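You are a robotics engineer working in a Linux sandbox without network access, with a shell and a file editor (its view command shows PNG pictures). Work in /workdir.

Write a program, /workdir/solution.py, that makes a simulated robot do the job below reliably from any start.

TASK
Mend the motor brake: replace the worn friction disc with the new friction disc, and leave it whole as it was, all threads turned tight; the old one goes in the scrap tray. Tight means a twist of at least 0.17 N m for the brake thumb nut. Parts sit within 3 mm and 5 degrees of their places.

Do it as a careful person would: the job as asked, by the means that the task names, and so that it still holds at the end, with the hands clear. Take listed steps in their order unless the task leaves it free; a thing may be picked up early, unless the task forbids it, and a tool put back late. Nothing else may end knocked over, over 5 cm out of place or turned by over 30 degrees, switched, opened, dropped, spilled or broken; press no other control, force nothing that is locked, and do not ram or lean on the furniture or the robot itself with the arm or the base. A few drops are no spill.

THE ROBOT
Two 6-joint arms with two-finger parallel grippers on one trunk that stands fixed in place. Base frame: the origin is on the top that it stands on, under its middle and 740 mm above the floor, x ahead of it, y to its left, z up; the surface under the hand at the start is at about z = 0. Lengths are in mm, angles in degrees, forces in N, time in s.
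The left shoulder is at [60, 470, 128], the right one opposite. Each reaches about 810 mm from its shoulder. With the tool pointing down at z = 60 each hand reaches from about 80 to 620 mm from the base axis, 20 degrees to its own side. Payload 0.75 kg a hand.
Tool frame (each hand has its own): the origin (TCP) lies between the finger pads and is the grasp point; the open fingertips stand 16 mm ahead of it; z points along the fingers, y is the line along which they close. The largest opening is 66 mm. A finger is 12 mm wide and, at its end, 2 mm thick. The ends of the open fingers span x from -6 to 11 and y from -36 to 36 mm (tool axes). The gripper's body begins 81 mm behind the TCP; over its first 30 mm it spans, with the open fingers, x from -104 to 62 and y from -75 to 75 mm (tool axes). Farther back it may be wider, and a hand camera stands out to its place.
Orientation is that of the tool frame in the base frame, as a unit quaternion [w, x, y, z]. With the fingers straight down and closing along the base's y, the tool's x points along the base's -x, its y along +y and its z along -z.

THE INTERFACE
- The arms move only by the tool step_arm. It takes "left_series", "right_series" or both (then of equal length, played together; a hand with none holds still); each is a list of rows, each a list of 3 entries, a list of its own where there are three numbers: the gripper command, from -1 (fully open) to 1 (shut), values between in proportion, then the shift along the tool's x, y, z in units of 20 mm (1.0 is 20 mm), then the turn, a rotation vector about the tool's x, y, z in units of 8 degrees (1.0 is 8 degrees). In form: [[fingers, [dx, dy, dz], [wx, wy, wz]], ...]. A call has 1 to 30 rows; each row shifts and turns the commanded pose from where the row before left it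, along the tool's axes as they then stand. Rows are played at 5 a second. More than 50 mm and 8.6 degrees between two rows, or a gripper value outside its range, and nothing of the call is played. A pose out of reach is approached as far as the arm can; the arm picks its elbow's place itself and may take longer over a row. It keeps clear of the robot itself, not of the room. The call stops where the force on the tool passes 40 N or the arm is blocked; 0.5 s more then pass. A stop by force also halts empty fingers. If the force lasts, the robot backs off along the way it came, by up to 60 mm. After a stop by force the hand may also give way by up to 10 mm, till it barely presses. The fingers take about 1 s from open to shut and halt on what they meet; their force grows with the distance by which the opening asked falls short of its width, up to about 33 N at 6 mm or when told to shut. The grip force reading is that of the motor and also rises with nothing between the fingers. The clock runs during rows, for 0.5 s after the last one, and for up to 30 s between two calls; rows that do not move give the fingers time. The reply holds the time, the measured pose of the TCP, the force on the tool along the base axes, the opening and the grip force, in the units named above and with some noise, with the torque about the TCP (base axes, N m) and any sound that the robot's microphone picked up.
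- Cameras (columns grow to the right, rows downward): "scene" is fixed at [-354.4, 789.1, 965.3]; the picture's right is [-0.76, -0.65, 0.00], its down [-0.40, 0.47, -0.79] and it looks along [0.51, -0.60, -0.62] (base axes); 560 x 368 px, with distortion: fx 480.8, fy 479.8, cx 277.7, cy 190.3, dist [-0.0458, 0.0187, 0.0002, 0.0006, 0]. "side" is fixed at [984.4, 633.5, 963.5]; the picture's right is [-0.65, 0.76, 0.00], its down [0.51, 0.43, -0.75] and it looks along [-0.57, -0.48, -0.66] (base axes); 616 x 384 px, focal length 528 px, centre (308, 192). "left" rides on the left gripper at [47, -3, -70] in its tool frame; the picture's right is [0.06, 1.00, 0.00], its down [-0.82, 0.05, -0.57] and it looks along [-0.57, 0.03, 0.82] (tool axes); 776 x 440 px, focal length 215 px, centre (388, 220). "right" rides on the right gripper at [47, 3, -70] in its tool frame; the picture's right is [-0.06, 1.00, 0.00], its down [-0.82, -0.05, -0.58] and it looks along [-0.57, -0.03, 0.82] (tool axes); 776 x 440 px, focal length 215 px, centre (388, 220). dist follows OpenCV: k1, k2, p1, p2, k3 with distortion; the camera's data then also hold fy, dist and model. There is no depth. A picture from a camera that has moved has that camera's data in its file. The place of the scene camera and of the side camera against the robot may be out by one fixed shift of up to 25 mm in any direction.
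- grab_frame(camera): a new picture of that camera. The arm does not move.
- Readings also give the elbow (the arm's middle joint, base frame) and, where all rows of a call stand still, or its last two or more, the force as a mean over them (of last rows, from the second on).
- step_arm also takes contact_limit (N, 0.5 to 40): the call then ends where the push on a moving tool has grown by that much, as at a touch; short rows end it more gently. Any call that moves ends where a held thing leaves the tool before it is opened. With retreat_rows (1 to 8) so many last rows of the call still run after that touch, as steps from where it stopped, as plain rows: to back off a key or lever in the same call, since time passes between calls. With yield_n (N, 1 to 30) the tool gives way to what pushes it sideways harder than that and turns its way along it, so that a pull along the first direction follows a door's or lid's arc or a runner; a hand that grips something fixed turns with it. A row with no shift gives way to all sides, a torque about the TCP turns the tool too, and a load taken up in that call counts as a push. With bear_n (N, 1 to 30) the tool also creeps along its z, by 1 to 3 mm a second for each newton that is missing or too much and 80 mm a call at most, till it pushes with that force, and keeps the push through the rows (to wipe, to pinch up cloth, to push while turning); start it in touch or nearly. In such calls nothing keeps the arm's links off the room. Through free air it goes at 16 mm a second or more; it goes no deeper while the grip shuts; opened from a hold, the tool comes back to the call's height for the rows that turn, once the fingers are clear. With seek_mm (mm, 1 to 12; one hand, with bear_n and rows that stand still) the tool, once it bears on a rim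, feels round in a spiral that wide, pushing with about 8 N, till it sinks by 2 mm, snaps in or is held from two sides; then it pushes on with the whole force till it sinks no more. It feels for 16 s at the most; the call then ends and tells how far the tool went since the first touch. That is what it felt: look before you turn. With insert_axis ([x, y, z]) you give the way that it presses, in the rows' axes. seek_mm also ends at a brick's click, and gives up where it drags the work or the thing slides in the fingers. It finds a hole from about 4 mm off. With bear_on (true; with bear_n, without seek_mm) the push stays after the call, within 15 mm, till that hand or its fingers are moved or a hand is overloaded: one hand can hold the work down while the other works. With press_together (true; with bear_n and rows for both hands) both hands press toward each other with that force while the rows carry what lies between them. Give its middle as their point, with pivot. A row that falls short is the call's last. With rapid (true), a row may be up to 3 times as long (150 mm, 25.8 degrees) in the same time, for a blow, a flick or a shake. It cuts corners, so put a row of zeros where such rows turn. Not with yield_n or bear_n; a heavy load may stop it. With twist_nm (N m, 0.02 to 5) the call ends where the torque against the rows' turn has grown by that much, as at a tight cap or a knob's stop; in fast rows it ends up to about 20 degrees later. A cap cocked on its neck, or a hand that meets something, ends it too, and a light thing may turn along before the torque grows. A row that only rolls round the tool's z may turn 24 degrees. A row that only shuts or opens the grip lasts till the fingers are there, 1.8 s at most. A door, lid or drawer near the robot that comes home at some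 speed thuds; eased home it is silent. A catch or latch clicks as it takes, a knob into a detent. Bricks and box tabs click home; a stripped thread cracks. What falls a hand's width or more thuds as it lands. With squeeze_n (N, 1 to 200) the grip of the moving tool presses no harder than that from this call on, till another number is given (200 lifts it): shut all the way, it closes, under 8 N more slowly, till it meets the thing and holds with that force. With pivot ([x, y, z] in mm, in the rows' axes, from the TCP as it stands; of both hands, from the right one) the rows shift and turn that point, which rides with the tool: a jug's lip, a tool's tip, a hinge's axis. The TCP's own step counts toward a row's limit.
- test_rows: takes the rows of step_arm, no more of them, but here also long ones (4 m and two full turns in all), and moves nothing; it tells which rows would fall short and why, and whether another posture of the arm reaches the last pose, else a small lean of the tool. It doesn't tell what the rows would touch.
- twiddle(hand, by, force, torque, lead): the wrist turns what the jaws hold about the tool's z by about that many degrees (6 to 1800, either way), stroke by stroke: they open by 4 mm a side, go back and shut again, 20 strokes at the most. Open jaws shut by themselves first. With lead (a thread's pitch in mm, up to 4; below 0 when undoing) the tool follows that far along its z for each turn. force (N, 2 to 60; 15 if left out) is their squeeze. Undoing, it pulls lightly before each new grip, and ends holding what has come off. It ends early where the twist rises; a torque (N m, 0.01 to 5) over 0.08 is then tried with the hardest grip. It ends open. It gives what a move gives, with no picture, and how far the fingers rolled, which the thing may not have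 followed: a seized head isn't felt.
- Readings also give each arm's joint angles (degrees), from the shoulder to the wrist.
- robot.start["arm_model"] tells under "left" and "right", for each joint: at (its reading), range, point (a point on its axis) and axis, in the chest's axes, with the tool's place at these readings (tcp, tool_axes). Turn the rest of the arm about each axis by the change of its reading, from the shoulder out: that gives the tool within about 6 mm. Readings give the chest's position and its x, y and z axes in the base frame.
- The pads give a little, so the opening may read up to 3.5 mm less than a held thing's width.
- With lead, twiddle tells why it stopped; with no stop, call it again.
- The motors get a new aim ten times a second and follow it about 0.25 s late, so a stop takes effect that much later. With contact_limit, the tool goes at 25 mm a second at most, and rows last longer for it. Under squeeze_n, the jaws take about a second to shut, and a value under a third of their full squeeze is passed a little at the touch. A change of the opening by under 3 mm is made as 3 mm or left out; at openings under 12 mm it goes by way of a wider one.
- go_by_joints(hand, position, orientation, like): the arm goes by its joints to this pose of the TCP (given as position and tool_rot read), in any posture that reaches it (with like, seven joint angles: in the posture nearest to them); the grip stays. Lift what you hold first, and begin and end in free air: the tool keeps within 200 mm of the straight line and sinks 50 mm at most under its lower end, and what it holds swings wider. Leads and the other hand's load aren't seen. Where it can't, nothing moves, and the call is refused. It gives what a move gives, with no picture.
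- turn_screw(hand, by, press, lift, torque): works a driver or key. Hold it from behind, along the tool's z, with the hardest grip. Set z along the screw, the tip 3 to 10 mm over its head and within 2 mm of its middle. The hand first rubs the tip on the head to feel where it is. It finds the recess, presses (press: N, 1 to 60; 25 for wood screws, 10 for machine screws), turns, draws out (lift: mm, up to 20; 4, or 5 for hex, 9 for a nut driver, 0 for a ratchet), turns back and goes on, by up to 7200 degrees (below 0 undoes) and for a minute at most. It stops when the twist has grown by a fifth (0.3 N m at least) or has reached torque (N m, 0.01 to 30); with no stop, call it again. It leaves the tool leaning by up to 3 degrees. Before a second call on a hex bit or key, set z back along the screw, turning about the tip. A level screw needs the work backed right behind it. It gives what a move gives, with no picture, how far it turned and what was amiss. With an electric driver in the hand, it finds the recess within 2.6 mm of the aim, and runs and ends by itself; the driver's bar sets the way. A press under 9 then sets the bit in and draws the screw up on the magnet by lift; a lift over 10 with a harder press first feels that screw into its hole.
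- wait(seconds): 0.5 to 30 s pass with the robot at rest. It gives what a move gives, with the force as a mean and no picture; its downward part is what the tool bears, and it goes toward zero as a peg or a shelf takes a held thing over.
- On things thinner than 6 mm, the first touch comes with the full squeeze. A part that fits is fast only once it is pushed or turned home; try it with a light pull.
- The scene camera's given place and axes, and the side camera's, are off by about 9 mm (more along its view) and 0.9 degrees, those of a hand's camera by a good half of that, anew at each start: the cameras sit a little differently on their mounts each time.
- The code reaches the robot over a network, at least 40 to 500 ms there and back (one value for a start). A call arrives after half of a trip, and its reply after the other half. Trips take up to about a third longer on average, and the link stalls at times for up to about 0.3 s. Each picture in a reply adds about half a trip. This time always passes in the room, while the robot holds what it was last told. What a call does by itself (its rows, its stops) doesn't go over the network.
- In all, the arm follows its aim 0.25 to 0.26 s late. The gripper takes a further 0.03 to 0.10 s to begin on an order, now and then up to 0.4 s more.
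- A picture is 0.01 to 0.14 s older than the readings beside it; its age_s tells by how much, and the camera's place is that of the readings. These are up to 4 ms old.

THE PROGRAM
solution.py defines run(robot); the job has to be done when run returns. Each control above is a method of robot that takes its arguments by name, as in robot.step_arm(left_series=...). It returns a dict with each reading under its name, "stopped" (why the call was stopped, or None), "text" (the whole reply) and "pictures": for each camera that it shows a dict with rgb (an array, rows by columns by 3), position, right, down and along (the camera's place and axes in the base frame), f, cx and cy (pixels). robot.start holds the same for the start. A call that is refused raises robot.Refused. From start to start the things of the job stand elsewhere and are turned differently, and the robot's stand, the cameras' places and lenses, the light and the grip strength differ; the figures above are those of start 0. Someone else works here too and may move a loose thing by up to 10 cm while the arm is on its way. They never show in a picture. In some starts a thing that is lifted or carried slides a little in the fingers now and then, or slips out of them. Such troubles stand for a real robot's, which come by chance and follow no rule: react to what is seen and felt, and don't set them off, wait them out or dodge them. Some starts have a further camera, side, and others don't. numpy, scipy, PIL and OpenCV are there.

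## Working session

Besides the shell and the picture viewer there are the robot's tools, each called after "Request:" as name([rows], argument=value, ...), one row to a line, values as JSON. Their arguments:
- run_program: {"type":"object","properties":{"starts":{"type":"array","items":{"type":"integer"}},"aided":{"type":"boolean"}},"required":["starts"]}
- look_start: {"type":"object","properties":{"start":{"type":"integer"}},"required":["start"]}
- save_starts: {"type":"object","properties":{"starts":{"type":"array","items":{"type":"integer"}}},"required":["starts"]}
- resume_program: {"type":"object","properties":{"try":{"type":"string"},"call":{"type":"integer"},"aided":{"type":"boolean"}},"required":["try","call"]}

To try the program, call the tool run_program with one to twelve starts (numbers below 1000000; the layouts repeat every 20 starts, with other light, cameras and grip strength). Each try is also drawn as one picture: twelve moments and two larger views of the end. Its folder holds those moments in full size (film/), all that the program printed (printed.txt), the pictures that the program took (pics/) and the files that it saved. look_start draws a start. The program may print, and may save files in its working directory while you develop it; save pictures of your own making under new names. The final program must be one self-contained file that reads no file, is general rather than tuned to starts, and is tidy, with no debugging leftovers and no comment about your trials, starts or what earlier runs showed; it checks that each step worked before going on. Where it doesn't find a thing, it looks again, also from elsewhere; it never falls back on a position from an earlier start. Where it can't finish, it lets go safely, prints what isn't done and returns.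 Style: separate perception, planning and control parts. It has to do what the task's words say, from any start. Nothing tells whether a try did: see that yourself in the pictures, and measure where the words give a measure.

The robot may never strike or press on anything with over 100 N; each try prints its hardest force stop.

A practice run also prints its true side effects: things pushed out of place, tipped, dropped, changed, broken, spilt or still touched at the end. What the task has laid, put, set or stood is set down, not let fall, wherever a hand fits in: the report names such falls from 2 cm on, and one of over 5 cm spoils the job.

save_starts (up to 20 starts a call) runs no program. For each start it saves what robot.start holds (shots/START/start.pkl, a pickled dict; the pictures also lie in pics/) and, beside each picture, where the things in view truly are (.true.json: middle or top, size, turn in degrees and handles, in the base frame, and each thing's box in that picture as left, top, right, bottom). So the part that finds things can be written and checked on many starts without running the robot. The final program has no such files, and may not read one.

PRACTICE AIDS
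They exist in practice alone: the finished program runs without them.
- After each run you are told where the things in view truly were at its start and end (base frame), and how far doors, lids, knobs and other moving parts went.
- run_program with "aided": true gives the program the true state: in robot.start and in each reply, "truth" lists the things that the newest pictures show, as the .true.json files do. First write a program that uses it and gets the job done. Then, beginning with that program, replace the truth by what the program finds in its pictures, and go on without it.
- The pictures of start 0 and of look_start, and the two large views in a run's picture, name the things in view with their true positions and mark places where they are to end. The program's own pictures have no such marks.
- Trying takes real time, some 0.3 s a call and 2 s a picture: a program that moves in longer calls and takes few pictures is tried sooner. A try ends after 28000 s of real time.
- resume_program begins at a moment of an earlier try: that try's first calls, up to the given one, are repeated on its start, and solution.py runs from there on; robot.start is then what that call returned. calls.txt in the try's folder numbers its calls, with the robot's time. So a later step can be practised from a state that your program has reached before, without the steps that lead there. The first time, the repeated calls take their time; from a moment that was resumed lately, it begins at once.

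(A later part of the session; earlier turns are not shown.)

```bash
cd /workdir; ls; wc -l src/*.py; cat mk.sh; cat src/f_job.py
```

```text
__pycache__
an1.py
an2.py
an3.py
an4.py
an5.py
ba1.py
ba2.pkl
ba2.py
ba3.py
base_lib.py
ctl.py
ed.py
ev.sh
exp1.py
exp2.py
exp3.py
exp4.py
exp5.py
exp6.py
exp7.py
fing.pkl
fing.py
kin.py
lib.py
mk.sh
mo.py
mont.py
old
pics
res.py
runs
shots
sm.sh
solution.py
src
st.py
start0
t_arm.py
t_bias.py
t_fan.py
t_fan2.py
t_fan3.py
t_find.py
t_hid.py
t_leaf.py
t_lie.py
t_lie2.py
t_low.py
t_map.py
t_mount.py
t_nut.py
t_nut2.py
t_nut3.py
v
vis.py
   137 src/a_geom.py
   173 src/b_models.py
   201 src/c_scene.py
   256 src/c_see.py
   184 src/d_plan.py
   199 src/e_ctl.py
   548 src/f_job.py
    41 src/x_drop.py
    17 src/x_id.py
    21 src/x_nut.py
    16 src/x_res.py
    49 src/z_dev.py
  1842 total
#!/bin/bash
cd /workdir/src; cat a_geom.py b_models.py c_see.py c_scene.py d_plan.py e_ctl.py f_job.py z_dev.py $@ > ../solution.py; cd ..; python3 -m py_compile solution.py
# ---------------------------------------------------------------------------
# The job
# ---------------------------------------------------------------------------

STROKE = 104.      # of the wrist on a thumb nut; a longer one would bring a finger to the shaft
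THREAD = 5.5       # length of thread that holds a nut, at 1 mm a turn
TIGHT, TWIST_AIM = .17, .25   # the twist asked for on a nut, and the one aimed at
TRIES = 12         # for each step


class Job:
    def __init__(self, robot):
        self.scene = Scene()
        self.arms = [Arm(robot, hand, self.scene.alignment) for hand in ("left", "right")]
        self.start_shots = robot.start["pictures"]
        self.surveyed, self.retries = False, 0

    # Getting about and looking

    def safe_height(self, arm):
        """The height of the TCP at which the hand and its load pass over the brake."""
        return self.scene.clear + (arm.tool[2, 3] - (arm.tool @ arm.hold)[2, 3] if arm.held else 16)

    def travel(self, arm, goal, height=0.):
        """Pass over everything to the place `height` above a tool pose."""
        goal, ceiling = raised(goal, height), self.safe_height(arm)
        if norm(gap(arm.tool, goal)[:2]) < 12 and norm(gap(arm.tool, goal)[3:]) < 20:
            arm.go(goal)
        elif arm.held:
            arm.go(*low_way(self.scene, arm, goal, ceiling), step=22)
        else:
            arm.go(*high_way(self.scene, arm, goal, ceiling), step=32)

    def rest(self, arm):
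        if norm(gap(arm.tool, view_pose(arm))) > 40:
            self.travel(arm, view_pose(arm))

    def make_way(self, arm):
        for other in self.arms:
            if other is not arm:
                self.rest(other)

    def look_about(self, arms, finds):
        """Take pictures from one viewpoint after another till `finds(arm, picture)` gives something."""
        for number in np.roll(range(len(VIEWS)), -max(0, self.retries - 1)):
            for arm in arms:
                self.make_way(arm)
                if norm(gap(arm.tool, view_pose(arm, number))) > 30:
                    self.travel(arm, view_pose(arm, number))
                picture = arm.picture()
                if self.surveyed:
                    self.scene.see_table(arm, picture)
                found = finds(arm, picture)
                if found is not None and found is not False:
                    return found
        return None

    def look(self, arm):
        """Measure the hand against the brake, and the held part against the hand."""
        for retry in (False, True):
            if retry:
                arm.go(raised(arm.tool, 10), step=6, free=False)
            picture = arm.picture()
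            if arm.held:
                self.scene.see_held(arm, picture)
            if self.scene.see_brake(arm, picture):
                return picture
        raise Trouble("the brake was not recognised")

    def survey(self):
        for arm in self.arms:
            arm.sync()
            calibrated = arm.calibrate(self.start_shots[arm.hand])
            self.rest(arm)
            if not calibrated and not self.look_about([arm], lambda arm, _: arm.calibrate(arm.shoot())):
                raise Trouble(f"the {arm.hand} camera does not show its fingers clearly")
        if not self.look_about(self.arms, self.scene.find_brake):
            raise Trouble("the brake was not found")
        for arm in self.arms:
            self.make_way(arm)
            for distance in (60, 110, 20):
                self.travel(arm, overlook(self.scene, arm, distance))
                picture = arm.picture()
                if self.scene.find_brake(arm, picture):
                    self.scene.see_table(arm, picture)
                    break
            else:
                raise Trouble(f"the {arm.hand} camera does not show the brake")
        self.surveyed = True
        self.locate_tray()
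        self.locate(self.scene.new)

    def locate(self, part):
        """Find a part whose place is not known."""
        scene, seat = self.scene, self.scene.brake @ part.seat
        if part.pose is not None and norm(gap(part.pose, seat)[:2]) < 70:
            arm, grasp = grips(scene, self.arms, part, seat)[0]
            self.make_way(arm)
            self.travel(arm, seat @ grasp, scene.clear + 6 - seat[2, 3] - part.pinch)
            picture = arm.picture()
            scene.see_brake(arm, picture)
            lift = scene.see_on_brake(arm, picture, part, np.arange(0, SHAFT_TOP + 2 - seat[2, 3], 4))
            if lift is not None:
                part.place, part.lift, part.tipped = "brake", lift * (lift > 2), 0
                return
        arms = sorted(self.arms, key=lambda arm: 0 if part.pose is None else -arm.side * part.pose[1, 3])
        if not self.look_about(arms, lambda arm, picture: scene.find_part(arm, picture, part)):
            part.misses.clear()
            raise Trouble(f"the {part.name} was not found")

    def locate_tray(self):
        if not self.look_about(self.arms[::-1], self.scene.find_tray):
            raise Trouble("the scrap tray was not found")

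    # Gripping and letting go

    def grip(self, arm, part):
        pose = self.scene.pose_of(part)
        arm.shut()
        note('grip',part.name,arm.width)#DEV
        if not -3.5 < arm.width - part.width < 1.5:
            arm.open(part.opening)
            part.pose = pose
            part.lose()
            raise Trouble(f"the fingers missed the {part.name}")
        arm.held, arm.hold, part.place, part.misses = part, inv(arm.tool) @ pose, "hand", []
        arm.hold[1, 3] = 0

    def release(self, arm, place, height):
        """Let go, and lift the fingers by `height`."""
        part = arm.held
        arm.ease()
        part.place, part.pose = place, levelled(arm.tool @ arm.hold)
        arm.open(part.width + 6 if place == "tray" else part.opening)
        arm.go(raised(arm.tool, height), step=10, free=False)
        arm.open(OPEN)

    def reach_onto_brake(self, arm, part, grasp):
        """Bring the open fingers to just over a part on the brake."""
        scene = self.scene
        self.make_way(arm)
        arm.sync()
        for height in (scene.clear + 4 - scene.pose_of(part)[2, 3] - part.pinch, part.height - part.pinch + 16):
            self.travel(arm, scene.pose_of(part) @ grasp, height)
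            self.look(arm)
        arm.open(part.opening)

    def draw_off(self, arm):
        """Slide the held part up and off the brake."""
        scene, part = self.scene, arm.held
        for force in (7, 12, 17, 22, 27, 31) if part is scene.fan else ():
            arm.press(-force)
            note('pull',force,self.lift(arm),arm.force)#DEV
            if self.lift(arm) > 5:
                break
        top = scene.clearance(part)
        for _ in range(3):
            arm.go(self.seat_goal(arm, top), step=6, free=False)
            note('lifted',self.lift(arm)-top,arm.force)#DEV
            if self.lift(arm) > top - 10:
                self.look(arm)
                return
            arm.press(-6, sway=2, turn=3)
        self.release(arm, "brake", 20)
        raise Trouble(f"the {part.name} does not come off")

    def lift(self, arm):
        """Height of the held part over its seat."""
        return (arm.tool @ arm.hold)[2, 3] - arm.held.seat[2, 3]

    def take_off(self, arm, part, grasp):
        self.reach_onto_brake(arm, part, grasp)
        if part in self.scene.nuts:
            self.unscrew(arm, part, grasp)
        else:
            arm.settle(self.scene.pose_of(part) @ grasp)
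            self.grip(arm, part)
        self.draw_off(arm)

    def pick_up(self, arm, part, grasp):
        """Take a part from the table.  Only the nearer of two looks tells how a nut lies."""
        yaw, tipped = yaw_of(part.pose), part.tipped
        self.make_way(arm)
        arm.sync()
        for height, reach in ((75 + 15 * (self.retries % 3), 30), (part.height - part.pinch + 16, 8)):
            if part in self.scene.nuts:
                part.pose = upright(*part.pose[:3, 3], yaw)
            self.travel(arm, part.pose @ grasp, height)
            if not self.scene.see_part(arm, arm.picture(), part, reach):
                part.lose()
                raise Trouble(f"the {part.name} is not where it was")
        if part.tipped and not tipped or part.tipped % 180 and abs(wrap(yaw_of(part.pose) - yaw)) > 30:
            raise Trouble(f"the {part.name} lies another way than it seemed")
        arm.open(part.opening)
        arm.settle(raised(part.pose @ grasp, 4), slack=1.)
        arm.go(part.pose @ grasp, step=4, free=False)
        self.grip(arm, part)
        arm.go(raised(arm.tool, 25), step=8)

    def lower(self, arm, goal):
        """Sink toward a tool pose till the held part is borne; return how far over it that is."""
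        arm.go(raised(goal, 4), step=7, free=False)
        stalls = 0
        while stalls < 2 and arm.tool[2, 3] > goal[2, 3] - 15:
            height = arm.tool[2, 3] - goal[2, 3]
            arm.go(raised(goal, height - (5 if height > 3 else 3.6)), step=2.6, free=False)
            note('put',gap(goal,arm.tool),arm.force)#DEV
            if arm.tool[2, 3] - goal[2, 3] > height - 1.5:
                stalls += 1 + (arm.force[2] > (8 if height < 2.5 else 14))
        return arm.tool[2, 3] - goal[2, 3]

    def touch_down(self, arm, spot):
        """Bring the held part to rest on a spot."""
        goal = spot @ inv(arm.hold)
        self.travel(arm, goal, 25)
        if self.lower(arm, goal) > 9:
            raise Trouble(f"something lies where the {arm.held.name} was to go")

    def leave(self, arm, spot, place):
        """Let go of a part that rests on a spot, and see that it stays."""
        part = arm.held
        self.release(arm, place, part.height + 22)
        part.pose[2, 3] = spot[2, 3]
        if not self.scene.see_part(arm, arm.picture(), part, 10):
            part.place = "lost"
            raise Trouble(f"the {part.name} does not lie where it was put")

    def turn_up(self, nut):
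        """Set a fallen nut upright by quarter turns on the table, gripping it anew for each."""
        scene = self.scene
        for arm, grasp in grips(scene, self.arms, nut, nut.pose):
            heading = heading_of(grasp)
            grasps = [grasp_of(nut, heading, tilt) for tilt in ROCKING]
            spot = self.look_about([arm], lambda arm, _: parking(scene, arm, nut, grasps, (-120, -90, -60, 60, 90, 120)))
            if spot is not None:
                break
        else:
            raise Trouble(f"there is no room to turn the {nut.name} over")
        self.pick_up(arm, nut, grasp)
        self.touch_down(arm, spot)
        place, tilt = levelled(arm.tool @ arm.hold), 180 - lean_of(grasp)
        way = -1 if nut.tipped * wrap(heading) > 0 else 1
        tilts, grasps = ROCKING[::way], grasps[::way]
        for rise in {180: (0, 3), 90: (3,)}.get(abs(nut.tipped), ()):
            arm.ease()
            nut.place, nut.pose = "lost", place
            arm.open(nut.width + 8)
            arm.go(*(raised(place, rise + 5) @ grasp_of(nut, heading, t) for t in np.linspace(tilt, tilts[0], 5)))
            arm.settle(raised(place, rise) @ grasps[0], slack=1.)
            self.grip(arm, nut)
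            arm.go(*(raised(place, 18) @ grasp_of(nut, heading, t) for t in np.linspace(*tilts, 5)), step=8)
            self.lower(arm, raised(place, 3) @ grasps[1])
            tilt = tilts[1]
        self.release(arm, "lost", 50)
        nut.pose, nut.tipped = spot, 0
        self.travel(arm, spot @ grasp_of(nut, heading), 50)
        if scene.see_part(arm, arm.picture(), nut, 25):
            nut.place = "table"
        if nut.place == "lost" or nut.tipped:
            raise Trouble(f"the {nut.name} did not come to stand upright")

    # Thumb nuts

    def stroke(self, arm, nut, way, squeeze):
        """Turn a nut once, open the fingers and turn back; return the twist at the end of the turn."""
        arm.roll(way * STROKE, 1., squeeze_n=squeeze)
        twist_read, width = way * arm.torque[2], arm.width
        note('stroke',twist_read,width,gap(self.scene.pose_of(nut),arm.tool@frame((0,0,12+nut.pinch)))[:3],arm.force)#DEV
        arm.roll(-way * STROKE, 1 - 2 * (nut.width + 10) / OPEN)
        if abs(width - nut.width + 1) > 2.5:
            raise Trouble(f"the fingers missed the {nut.name}")
        nut.lift = float(np.clip(nut.lift - way * STROKE / 360, 0, THREAD))
        return twist_read

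    def wind_up(self, arm, nut, grasp, way):
        """Set the open fingers round a nut, turned back by half a stroke."""
        arm.settle(self.scene.pose_of(nut) @ grasp @ upright(yaw=-way * STROKE / 2))

    def unscrew(self, arm, nut, grasp):
        """Undo a nut till it follows a light pull, and keep hold of it."""
        for rounds in (0, 1, 1, 1, 2, 2) if nut.lift else (int(THREAD / (4 * STROKE / 360)) + 1, 1, 1, 2):
            for _ in range(rounds):
                self.wind_up(arm, nut, grasp, -1)
                for _ in range(4):
                    self.stroke(arm, nut, -1, 200)
            arm.settle(self.scene.pose_of(nut) @ grasp)
            self.grip(arm, nut)
            before = self.lift(arm)
            arm.press(-6)
            note('free?',self.lift(arm)-before)#DEV
            if self.lift(arm) > before + 2.5:
                return
            arm.ease()
            arm.open(nut.opening)
            nut.place = "brake"
        raise Trouble(f"the {nut.name} does not come free")

    def twist_up(self, arm, nut, grasp, friction):
        """Turn a nut in small steps with the hardest grip; return the twist that it bore."""
        arm.settle(self.scene.pose_of(nut) @ grasp @ upright(yaw=-20), slack=.5)
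        arm.shut()
        twists = [0.]
        while len(twists) < 8 and np.mean(twists[-2:]) < TWIST_AIM and twists[-1] < TWIST_AIM + .07:
            arm.roll(6, 1.)
            twists.append(arm.torque[2] - friction)
        note('twists',np.array(twists),friction,arm.width)#DEV
        arm.ease()
        arm.open(nut.width + 10)
        return max(np.convolve(twists, [.5, .5]).max(), max(twists) - .07)

    def tighten(self, nut):
        arm, grasp = turner(self.scene, self.arms, nut)
        self.reach_onto_brake(arm, nut, grasp)
        running, borne = [], 0.
        for _ in range(10):
            if borne < .1:
                self.wind_up(arm, nut, grasp, 1)
                running += [self.stroke(arm, nut, 1, 10) for _ in range(4)]
            if nut.lift == 0:
                last, borne = borne, self.twist_up(arm, nut, grasp, np.clip(np.median(running), .04, .1))
                if borne >= TWIST_AIM or min(last, borne) >= TIGHT + .02:
                    break
        arm.go(raised(arm.tool, 22), step=10, free=False)
        arm.open(OPEN)
        note('tight',borne)#DEV
        self.check_seat(arm, nut, 0)
        if borne < TIGHT:
            nut.lift = 0 if borne > .1 else THREAD
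            raise Trouble(f"the {nut.name} does not get tight")

    # Putting a part on the brake

    def seat_goal(self, arm, lift):
        """The tool's pose that has the held part at a height over its seat."""
        grasp = inv(arm.hold)
        return turned(self.scene, arm, arm.held, grasp, raised(self.scene.brake @ arm.held.seat, lift)) @ grasp

    def work_down(self, arm, lift, force=4):
        """Press the held part down to `lift`, wiggling it where it catches; give up where it slides aside."""
        sway = 0.
        for _ in range(8):
            before = self.lift(arm)
            if norm(gap(arm.tool, self.seat_goal(arm, 0))[:2]) > 3.2:
                return False
            if before < lift or sway > 3:
                break
            arm.press(force, sway, 1.5 * sway)
            note('press',sway,lift,gap(self.seat_goal(arm,0),arm.tool),arm.force)#DEV
            sway = 0. if self.lift(arm) < before - 1.5 else sway + 1.2
        return before < lift

    def lead_past(self, arm, edge):
        """Bring the held part down past an edge that lies `edge` over its seat."""
        for retry in range(4):
            arm.go(self.seat_goal(arm, edge + 9), step=6, free=False)
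            if retry:
                arm.sync()
            self.look(arm)
            for _ in range(7):
                arm.go(self.seat_goal(arm, edge + 3), step=4, free=self.lift(arm) > edge + 1)
                error = gap(arm.tool, self.seat_goal(arm, edge + 3))
                note('align',edge,error,arm.force)#DEV
                if norm(error[:2]) < .5 and error[2] > -3 or self.lift(arm) < edge - 3:
                    break
            if self.work_down(arm, edge - 3):
                return
        raise Trouble(f"the {arm.held.name} does not go on")

    def put_on(self, arm):
        scene, part = self.scene, arm.held
        self.travel(arm, self.seat_goal(arm, scene.clearance(part)))
        self.look(arm)
        for edge in part.edges:
            self.lead_past(arm, edge - part.seat[2, 3])
        lift = THREAD if part in scene.nuts else 0.
        if self.lift(arm) > lift + 7:
            arm.go(self.seat_goal(arm, lift + 3), step=4, free=False)
        if not self.work_down(arm, lift + 3, 5):
            raise Trouble(f"the {part.name} does not reach its seat")
        arm.press(6)
        note('seated',gap(self.seat_goal(arm,0),arm.tool),arm.force)#DEV
        if part is scene.fan:
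            self.snap_home(arm)
        part.lift = lift
        self.release(arm, "brake", part.height - part.pinch + 18)
        self.check_seat(arm, part, lift)

    def check_seat(self, arm, part, lift):
        """See that a part sits on the brake at this height over its seat."""
        for _ in range(2):
            seen = self.scene.see_on_brake(arm, self.look(arm), part, (lift, lift + 4, lift + 8))
            note('check',part.name,seen)#DEV
            if seen is not None and abs(seen - lift) < (3.5 if part in self.scene.nuts else 2):
                return
            arm.go(raised(arm.tool, 15), step=8)
        if seen is None:
            part.place, part.pose = "lost", self.scene.pose_of(part)
        else:
            part.lift = max(seen, 0)
        raise Trouble(f"the {part.name} does not sit right")

    def snap_home(self, arm):
        """Press the fan on ever harder till it snaps; with no such sound, try it with a light pull."""
        for force in (10, 14, 18, 22, 25, 28, 31):
            arm.press(force)
            note('snap',force,gap(self.seat_goal(arm,0),arm.tool),arm.force)#DEV
            if "snap" in arm.text:
                return
            if arm.stopped:
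                break
        arm.ease()
        before = self.lift(arm)
        arm.press(-4)
        note('fast?',self.lift(arm)-before)#DEV
        if self.lift(arm) > before + 2:
            raise Trouble("the fan does not snap on")

    # The steps

    def holder(self, part):
        return next(arm for arm in self.arms if arm.held is part)

    def options(self, part, targets=()):
        """The arms and grasps for taking a part from where it is, once it is found and the right way up."""
        if part.place == "lost":
            self.locate(part)
        if part.tipped:
            self.turn_up(part)
        if part.place == "brake" and part in self.scene.nuts:
            return [turner(self.scene, self.arms, part)]
        try:
            return grips(self.scene, self.arms, part, self.scene.pose_of(part), targets)
        except Trouble:
            if part.place == "table":
                part.lose()
            raise

    def take(self, arm, part, grasp):
        (self.take_off if part.place == "brake" else self.pick_up)(arm, part, grasp)

    def fetch(self, part, target):
        """Have a part in a hand that can bring it to `target`."""
        if part.place != "hand":
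            arm, grasp = self.options(part, [target])[0]
            self.take(arm, part, grasp)
        return self.holder(part)

    def set_aside(self, part):
        scene, held = self.scene, part.place == "hand"
        for arm, grasp in [(self.holder(part), inv(self.holder(part).hold))] if held else self.options(part):
            spot = self.look_about([arm], lambda arm, _: parking_beside_nuts(scene, self.arms, arm, part, grasp))
            if spot is not None:
                break
        else:
            raise Trouble(f"there is no room to lay down the {part.name}")
        if not held:
            self.take(arm, part, grasp)
        self.touch_down(arm, spot)
        self.leave(arm, spot, "table")

    def scrap(self, part):
        scene = self.scene
        if self.retries:
            self.locate_tray()
        if part.place == "lost":
            self.locate(part)
        if scene.in_tray(part):
            part.place = "tray"
            return
        arm = self.fetch(part, scene.tray)
        for _ in range(3):
            spot = turned(scene, arm, part, inv(arm.hold), scene.tray)
            self.travel(arm, spot @ inv(arm.hold), 130)
            picture = arm.picture()
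            scene.see_held(arm, picture)
            if not scene.find_tray(arm, picture):
                raise Trouble("the scrap tray is not where it was")
            if norm(gap(spot, scene.tray)[:2]) < 20:
                break
        spot = turned(scene, arm, part, inv(arm.hold), scene.tray)
        self.touch_down(arm, spot)
        self.leave(arm, spot, "tray")

    def refit(self, part):
        scene = self.scene
        if not (part in scene.nuts and part.place == "brake" and part.lift < 3):
            self.put_on(self.fetch(part, scene.brake @ part.seat))
        if part in scene.nuts:
            self.tighten(part)

    def steps(self):
        """What there is to do, in order: its words, the routine and the part."""
        scene = self.scene
        covers = [scene.fan, *scene.nuts, scene.magnet, scene.armature]
        return [*((f"take off the {part.name}", self.set_aside, part) for part in covers),
                ("put the worn disc in the scrap tray", self.scrap, scene.worn),
                *((f"fit the {part.name}", self.refit, part) for part in [scene.new, *covers[::-1]])]

    def recover(self):
        """After a trouble, lift the hands into free air."""
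        for arm in self.arms:
            if arm.held:
                arm.shut()
            else:
                arm.open(min(OPEN, arm.width + 14))
            if self.safe_height(arm) > arm.tool[2, 3] + 3:
                arm.go(raised(arm.tool, self.safe_height(arm) - arm.tool[2, 3]), step=8, free=False)
            if not arm.held:
                arm.open(OPEN)
            arm.sync()

    def attempt(self, routine, *arguments):
        """Try a routine again and again till it works; return whether it did."""
        for self.retries in range(TRIES):
            try:
                if self.retries:
                    self.recover()
                routine(*arguments)
                mark(routine.__name__+' '+(arguments[0].name if arguments else ''))#DEV
                return True
            except Trouble as trouble:
                print(f"Trouble: {trouble}.")
                note('TROUBLE',trouble);mark('trouble')#DEV
        return False

    def stand_clear(self):
        """Lay down whatever is held, and draw the hands back."""
        for arm in self.arms:
            if arm.held:
                self.set_aside(arm.held)
        for arm in self.arms:
            self.rest(arm)

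    def mend(self):
        steps = self.steps()
        if self.attempt(self.survey):
            while steps and self.attempt(*steps[0][1:]):
                steps.pop(0)
        if steps:
            print("Not done: " + "; ".join(step[0] for step in steps) + ".")
            self.attempt(self.recover)
        if not self.attempt(self.stand_clear):
            print("Not done: draw the hands clear.")


def run(robot):
    Job(robot).mend()
```

```bash
cd /workdir; cat src/a_geom.py src/b_models.py
```

```text
"""Replace the friction disc of a motor brake with a two-armed robot.

The fan, both thumb nuts, the magnet and the armature are taken off and laid on
free table; the worn disc goes into the scrap tray, and everything is built up
again on the new disc.  All aiming is done by fitting edge models of the brake
and its parts to the pictures of the hand cameras.

Lengths are in mm, angles in degrees, forces in N, torques in N m; a pose is a
4 x 4 matrix.
"""
from dataclasses import dataclass, field

import cv2
import numpy as np
from numpy.linalg import inv, norm
from scipy.spatial.transform import Rotation


class Trouble(Exception):
    """A step did not work."""


# ---------------------------------------------------------------------------
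# Geometry
# ---------------------------------------------------------------------------

def frame(position, rotation=np.eye(3)):
    pose = np.eye(4)
    pose[:3, :3], pose[:3, 3] = rotation, position
    return pose


def twist(step):
    """The pose for a shift and a rotation vector, given as six numbers."""
    return frame(step[:3], Rotation.from_rotvec(step[3:], degrees=True).as_matrix())


def untwist(pose):
    return np.r_[pose[:3, 3], Rotation.from_matrix(pose[:3, :3]).as_rotvec(degrees=True)]


def upright(x=0., y=0., z=0., yaw=0.):
    return twist(np.array([x, y, z, 0, 0, yaw], float))


def raised(pose, height):
    return upright(z=height) @ pose


def apply(pose, points):
    return points @ pose[:3, :3].T + pose[:3, 3]


def gap(pose, goal):
    """Shift and turn from a pose to a goal, along the base axes."""
    return np.r_[goal[:3, 3] - pose[:3, 3], untwist(goal @ inv(pose))[3:]]


def between(start, goal, share):
    return start @ twist(share * untwist(inv(start) @ goal))


def bearing(vector):
    return np.degrees(np.arctan2(vector[1], vector[0]))


def yaw_of(pose):
    return bearing(pose[:2, 0])


def lean_of(pose):
    return np.degrees(np.arccos(np.clip(pose[2, 2], -1, 1)))


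def wrap(angle, period=360.):
    return (angle + period / 2) % period - period / 2


def levelled(pose, pivot=0.):
    """A pose made upright about the point that lies `pivot` along its z."""
    return upright(*pose[:3, 3] + pivot * (pose[:3, 2] - (0, 0, 1)), yaw_of(pose))


def grid(*axes):
    return np.stack(np.meshgrid(*axes, indexing="ij"), -1).reshape(-1, len(axes))


def span(reach, step):
    return np.arange(-(reach // step), reach // step + 1) * step


def spread(*sigmas):
    return np.diag(np.square(sigmas, dtype=float))


class Chain:
    """Kinematics of one arm, from the model that the robot gives."""

    MOVING = [0, 1, 3, 4, 5, 6]

    def __init__(self, start, hand):
        model = start["arm_model"][hand]
        chest = np.array(start["chest position"])
        self.home, self.limits, points, axes = (
            np.array(model[key])[self.MOVING] for key in ("at", "range", "point", "axis"))
        self.points = points + chest
        self.axes = axes / norm(axes, axis=1, keepdims=True)
        self.tool = frame(chest + model["tcp"], Rotation.from_matrix(np.transpose(model["tool_axes"])).as_matrix())
        self.shoulder = self.points[1]

    def forward(self, joints):
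        """The tool's pose, and its change for each degree of each joint."""
        turns = Rotation.from_rotvec(self.axes * (joints - self.home)[:, None], degrees=True).as_matrix()
        pose, axes, points = np.eye(4), [], []
        for turn, axis, point in zip(turns, self.axes, self.points):
            axes.append(pose[:3, :3] @ axis)
            points.append(apply(pose, point))
            pose = pose @ frame(point - turn @ point, turn)
        pose = pose @ self.tool
        return pose, np.c_[np.radians(np.cross(axes, pose[:3, 3] - points)), axes].T

    def pose(self, joints):
        return self.forward(joints)[0]

    def inverse(self, goal, joints, shoulder=True):
        """Joint angles for a pose; without the shoulder, position goes before orientation."""
        weights = np.array([1, 1, 1, .3, .3, .3])
        for _ in range(30):
            pose, jacobian = self.forward(joints)
            jacobian = jacobian * weights[:, None] * (1, shoulder, 1, 1, 1, 1)
            step = np.linalg.solve(jacobian.T @ jacobian + 1e-6 * np.eye(6), jacobian.T @ (gap(pose, goal) * weights))
            joints = joints + step * min(1, 15 / (abs(step).max() + 1e-9))
            if abs(step).max() < 1e-3:
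                break
        return joints


# ---------------------------------------------------------------------------
# Shapes of the brake, its parts and the fingers
# ---------------------------------------------------------------------------

class Solid:
    """An upright convex prism.

    `shows` names the edges that can be seen on it: the front and rear halves
    of its top rim (f, r), its bottom rim (b) and its sides (s).  `shade` is 1
    or -1 where it is always lighter or darker than what surrounds it.  With no
    height it is a mark on another solid and hides nothing.
    """

    def __init__(self, corners, bottom, top, shows="fr", shade=0, samples=1):
        self.corners, self.bottom, self.top = np.array(corners, float), bottom, top
        self.shows, self.shade = shows, shade
        self.sides = np.roll(self.corners, -1, 0) - self.corners
        self.along = self.sides / norm(self.sides, axis=1, keepdims=True)
        self.outward = np.c_[self.along[:, 1], -self.along[:, 0]]
        self.offsets = (self.outward * self.corners).sum(1)
        self.shares = (np.arange(samples) + .5) / samples

    def moved(self, pose, visible=True):
        corners, lift = self.corners @ pose[:2, :2].T + pose[:2, 3], pose[2, 3]
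        return Solid(corners, self.bottom + lift, self.top + lift, self.shows * visible, self.shade, len(self.shares))

    def edges(self, eye):
        """Rows of point, direction and shade; the solid lies left of the direction."""
        front = self.outward @ eye[:2] > self.offsets
        rows = [np.zeros((0, 7))]
        for key, sides, height in (("f", front, self.top), ("r", ~front, self.top), ("b", front, self.bottom + .1)):
            if key in self.shows:
                for share in self.shares:
                    points = (self.corners + share * self.sides)[sides]
                    ones = np.ones(len(points))
                    rows.append(np.c_[points, height * ones, self.along[sides], 0 * ones, self.shade * ones])
        if "s" in self.shows:
            heights = np.arange(self.bottom + 2, self.top - 1, 4)
            for index in np.flatnonzero(front != np.roll(front, 1)):
                way = -1 if front[index] else 1
                rows += [[[*self.corners[index], z, 0, 0, way, self.shade]] for z in heights]
        return np.vstack(rows)

    def hides(self, eye, points):
        if self.top == self.bottom:
            return np.zeros(len(points), bool)
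        normals = np.vstack([np.c_[self.outward, 0 * self.offsets], [[0, 0, 1], [0, 0, -1]]])
        offsets = np.r_[self.offsets - .2, self.top + .05, -self.bottom]
        rates = (points - eye) @ normals.T + 1e-12
        crossings = (offsets - normals @ eye) / rates
        enters = np.where(rates < 0, crossings, -np.inf).max(1)
        leaves = np.where(rates > 0, crossings, np.inf).min(1)
        return (enters < leaves) & (enters < 1) & (leaves > 0)


def polygon(inradius, count, x=0, y=0):
    angles = (np.arange(count) + .5) * 2 * np.pi / count
    return inradius / np.cos(np.pi / count) * np.c_[np.cos(angles), np.sin(angles)] + (x, y)


def cylinder(radius, bottom, top, shows="fr", shade=0, x=0, y=0):
    return Solid(polygon(radius, int(12 + radius), x, y), bottom, top, shows, shade)


def circle(radius, height, shade=0, y=0):
    return cylinder(radius, height + .1, height + .1, shade=shade, y=y)


def block(xs, ys, bottom, top, shows="fr", samples=4):
    (x0, x1), (y0, y1) = sorted(xs), sorted(ys)
    return Solid([(x0, y0), (x1, y0), (x1, y1), (x0, y1)], bottom, top, shows, samples=samples)


def ears(radius, neck, hole, height, shade):
    return [solid for side in (1, -1) for solid in (
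        cylinder(radius, 0, height, y=side * STUD_Y), circle(hole, height, shade, side * STUD_Y),
        block((-neck, neck), (side * 26, side * 36), 0, height))]


STUD_Y, STUD_TOP, SLEEVE_TOP, HUB_TOP, SHAFT_TOP, TRAY_FLOOR = 41., 114., 76., 68., 140., 5.

BRAKE = [
    block((-80, 80), (-80, 80), 0, 7.5, "rb", 24), cylinder(66, 7.5, 16, "rb"), cylinder(52, 16, 44, ""),
    cylinder(55, 44, 52), block((50, 72), (-20, 20), 20, 44), block((-58, -50), (-20, 20), 18, 40, ""),
    cylinder(25, 55, 58), Solid(polygon(9, 6), 58, 66, ""),
    cylinder(7, 66, 121.5, "s"), cylinder(5.9, 121.5, SHAFT_TOP - 1, "rs"), circle(4.8, SHAFT_TOP),
    *(solid for i, j in grid((1, -1), (1, -1)) for solid in (
        cylinder(5.9, 7.5, 8.5, "fr", 1, 68.3 * i, 68.3 * j), cylinder(4.4, 8.5, 12, "", 0, 68.3 * i, 68.3 * j),
        cylinder(4.6, 16, 17, "fr", 1, 41.6 * i, 41.6 * j), cylinder(3.4, 17, 20, "", 0, 41.6 * i, 41.6 * j))),
    *(solid for y in (STUD_Y, -STUD_Y) for solid in (
        cylinder(4.7, 52, SLEEVE_TOP - .7, "rs", y=y), cylinder(3, SLEEVE_TOP - .7, STUD_TOP - .9, "fr", y=y)))]

FAN = [cylinder(52, 0, 3, "rb", 1), cylinder(13, 3, 31, "r"),
       *(Solid([(34, -1), (51, -1), (51, 1), (34, 1)], 3, 15, shade=1).moved(upright(yaw=18 + 36 * k)) for k in range(10))]
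NUT = [cylinder(11.92, 3.3, 14), circle(3.25, 14, -1), cylinder(7, 0, 3.3, "")]
FALLEN_NUT = [cylinder(11.8, 3.3, 14, "frs"), circle(3.1, 14), circle(11.8, 3.1), cylinder(7, 0, 3.3, ""),
              circle(6.8, -.2), circle(3.4, -.2)]
MAGNET = [cylinder(29, 0, 26), circle(24, 26, -1), circle(14, 26, 1), circle(9, 26), *ears(8.5, 6.5, 3.6, 26, 0)]
ARMATURE = [cylinder(29, 0, 8), circle(12.1, 8), *ears(9.5, 7.1, 5.3, 8, 0)]
DISC = [cylinder(26, 0, 9), circle(15.2, 9), Solid(polygon(9.3, 6), 9.1, 9.1, samples=5)]
TRAY = [block((-60, 60), (-80, 80), 35, 35, samples=14)]
TRAY_WALLS = [wall for side in (1, -1) for wall in (
    block((55 * side, 60 * side), (-80, 80), 0, 35), block((-60, 60), (75 * side, 80 * side), 0, 35))]
TRUNK = [cylinder(60, 0, 400), *(cylinder(radius, 0, top, x=60, y=y) for y in (470, -470) for radius, top in ((110, 30), (75, 400)))]

# A nut's pose over the table for each angle by which it may have tipped.
LIES = {angle: twist(np.array([0, 0, {0: 8.6, 180: 5.4}.get(angle, 12), angle, 0, 0.])) @ upright(z=-8.6)
        for angle in (0, 180, 90, -90, 45, -45, 135, -135)}

# Straight edges of the +y finger when fully open, in the tool frame: ends, samples, shade.
FINGER_EDGES = [
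    ((6.06, 32.98, 16.73), (0.24, 32.85, 16.40), 6, 1), ((-2.32, 33.12, 14.28), (-24.53, 39.28, -48.02), 30, 1),
    ((8.33, 35.94, 15.24), (16.15, 53.19, -23.56), 20, -1), ((10.83, 39.85, -43.19), (18.33, 40.96, -51.18), 10, 1),
    ((9.46, 39.72, -41.20), (8.21, 38.99, -34.50), 8, -1), ((16.31, 40.85, -54.58), (6.08, 40.76, -54.63), 10, 1)]
FINGER_HULLS = [
    [(8, 33, 16.5), (-1.7, 32.9, 16.5), (8, 35.5, 16.5), (-1.7, 35.5, 16.5), (-28, 40, -58), (10, 38, -43),
     (17, 57, -34), (19, 62, -45), (-28, 60, -58)],
    [(10, 38, -38), (17, 57, -34), (24, 38, -46), (24, 76, -46), (26, 38, -56), (26, 76, -56), (-40, 38, -66),
     (-40, 76, -66), (22, 38, -66), (22, 76, -66)]]
# Points on the outside of that finger, and on the hand's body.
FINGER_POINTS = np.vstack([np.linspace(first, last, 7) for first, last in (
    ((8, 35.5, 16), (19, 62, -45)), ((-2, 35.5, 16), (-28, 60, -58)), ((24, 76, -46), (-40, 76, -66)))])
BODY_POINTS = np.vstack([grid(np.linspace(-104, 62, 8), np.linspace(-75, 75, 7), (-81,)),
                         grid(span(60, 30), span(50, 50), (-140, -200))])
OPEN = 66.
PINCH = np.array([1.5, 0, 12])   # where the pads hold a part, in the tool frame


@dataclass(eq=False)
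class Part:
    """A loose part.  Its frame lies in the middle of its underside."""

    name: str
    solids: list
    seat: np.ndarray     # its pose in the assembled brake
    width: float         # where it is gripped
    pinch: float         # height of that grip
    period: float        # turn after which it fits again; 0 if it is round
    colour: str
    tint: tuple          # radius and height of a ring on it that shows that colour
    edges: tuple = ()    # heights of the edges that its bores pass on the way to the seat
    weight: float = .5
    place: str = "brake"   # or "hand", "table", "tray", "lost"
    lift: float = 0.       # over its seat, while it is on the brake
    pose: np.ndarray = None
    tipped: int = 0        # which of the LIES it has
    misses: list = field(default_factory=list)   # places where it was thought to lie, and could not be taken

    def lose(self):
        """Give up the place where the part was thought to lie."""
        self.place = "lost"
        self.misses.append(self.pose[:2, 3])

    def doubt_at(self, pose):
        return .15 * sum(norm(pose[:2, 3] - place) < 20 for place in self.misses)

    @property
    def height(self):
        return max(solid.top for solid in self.solids)

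    @property
    def radius(self):
        return max(norm(solid.corners, axis=1).max() for solid in self.solids)

    @property
    def opening(self):
        return min(OPEN, self.width + 14)

    @property
    def ring(self):
        return np.c_[polygon(self.tint[0], 24), np.full(24, self.tint[1])]
```

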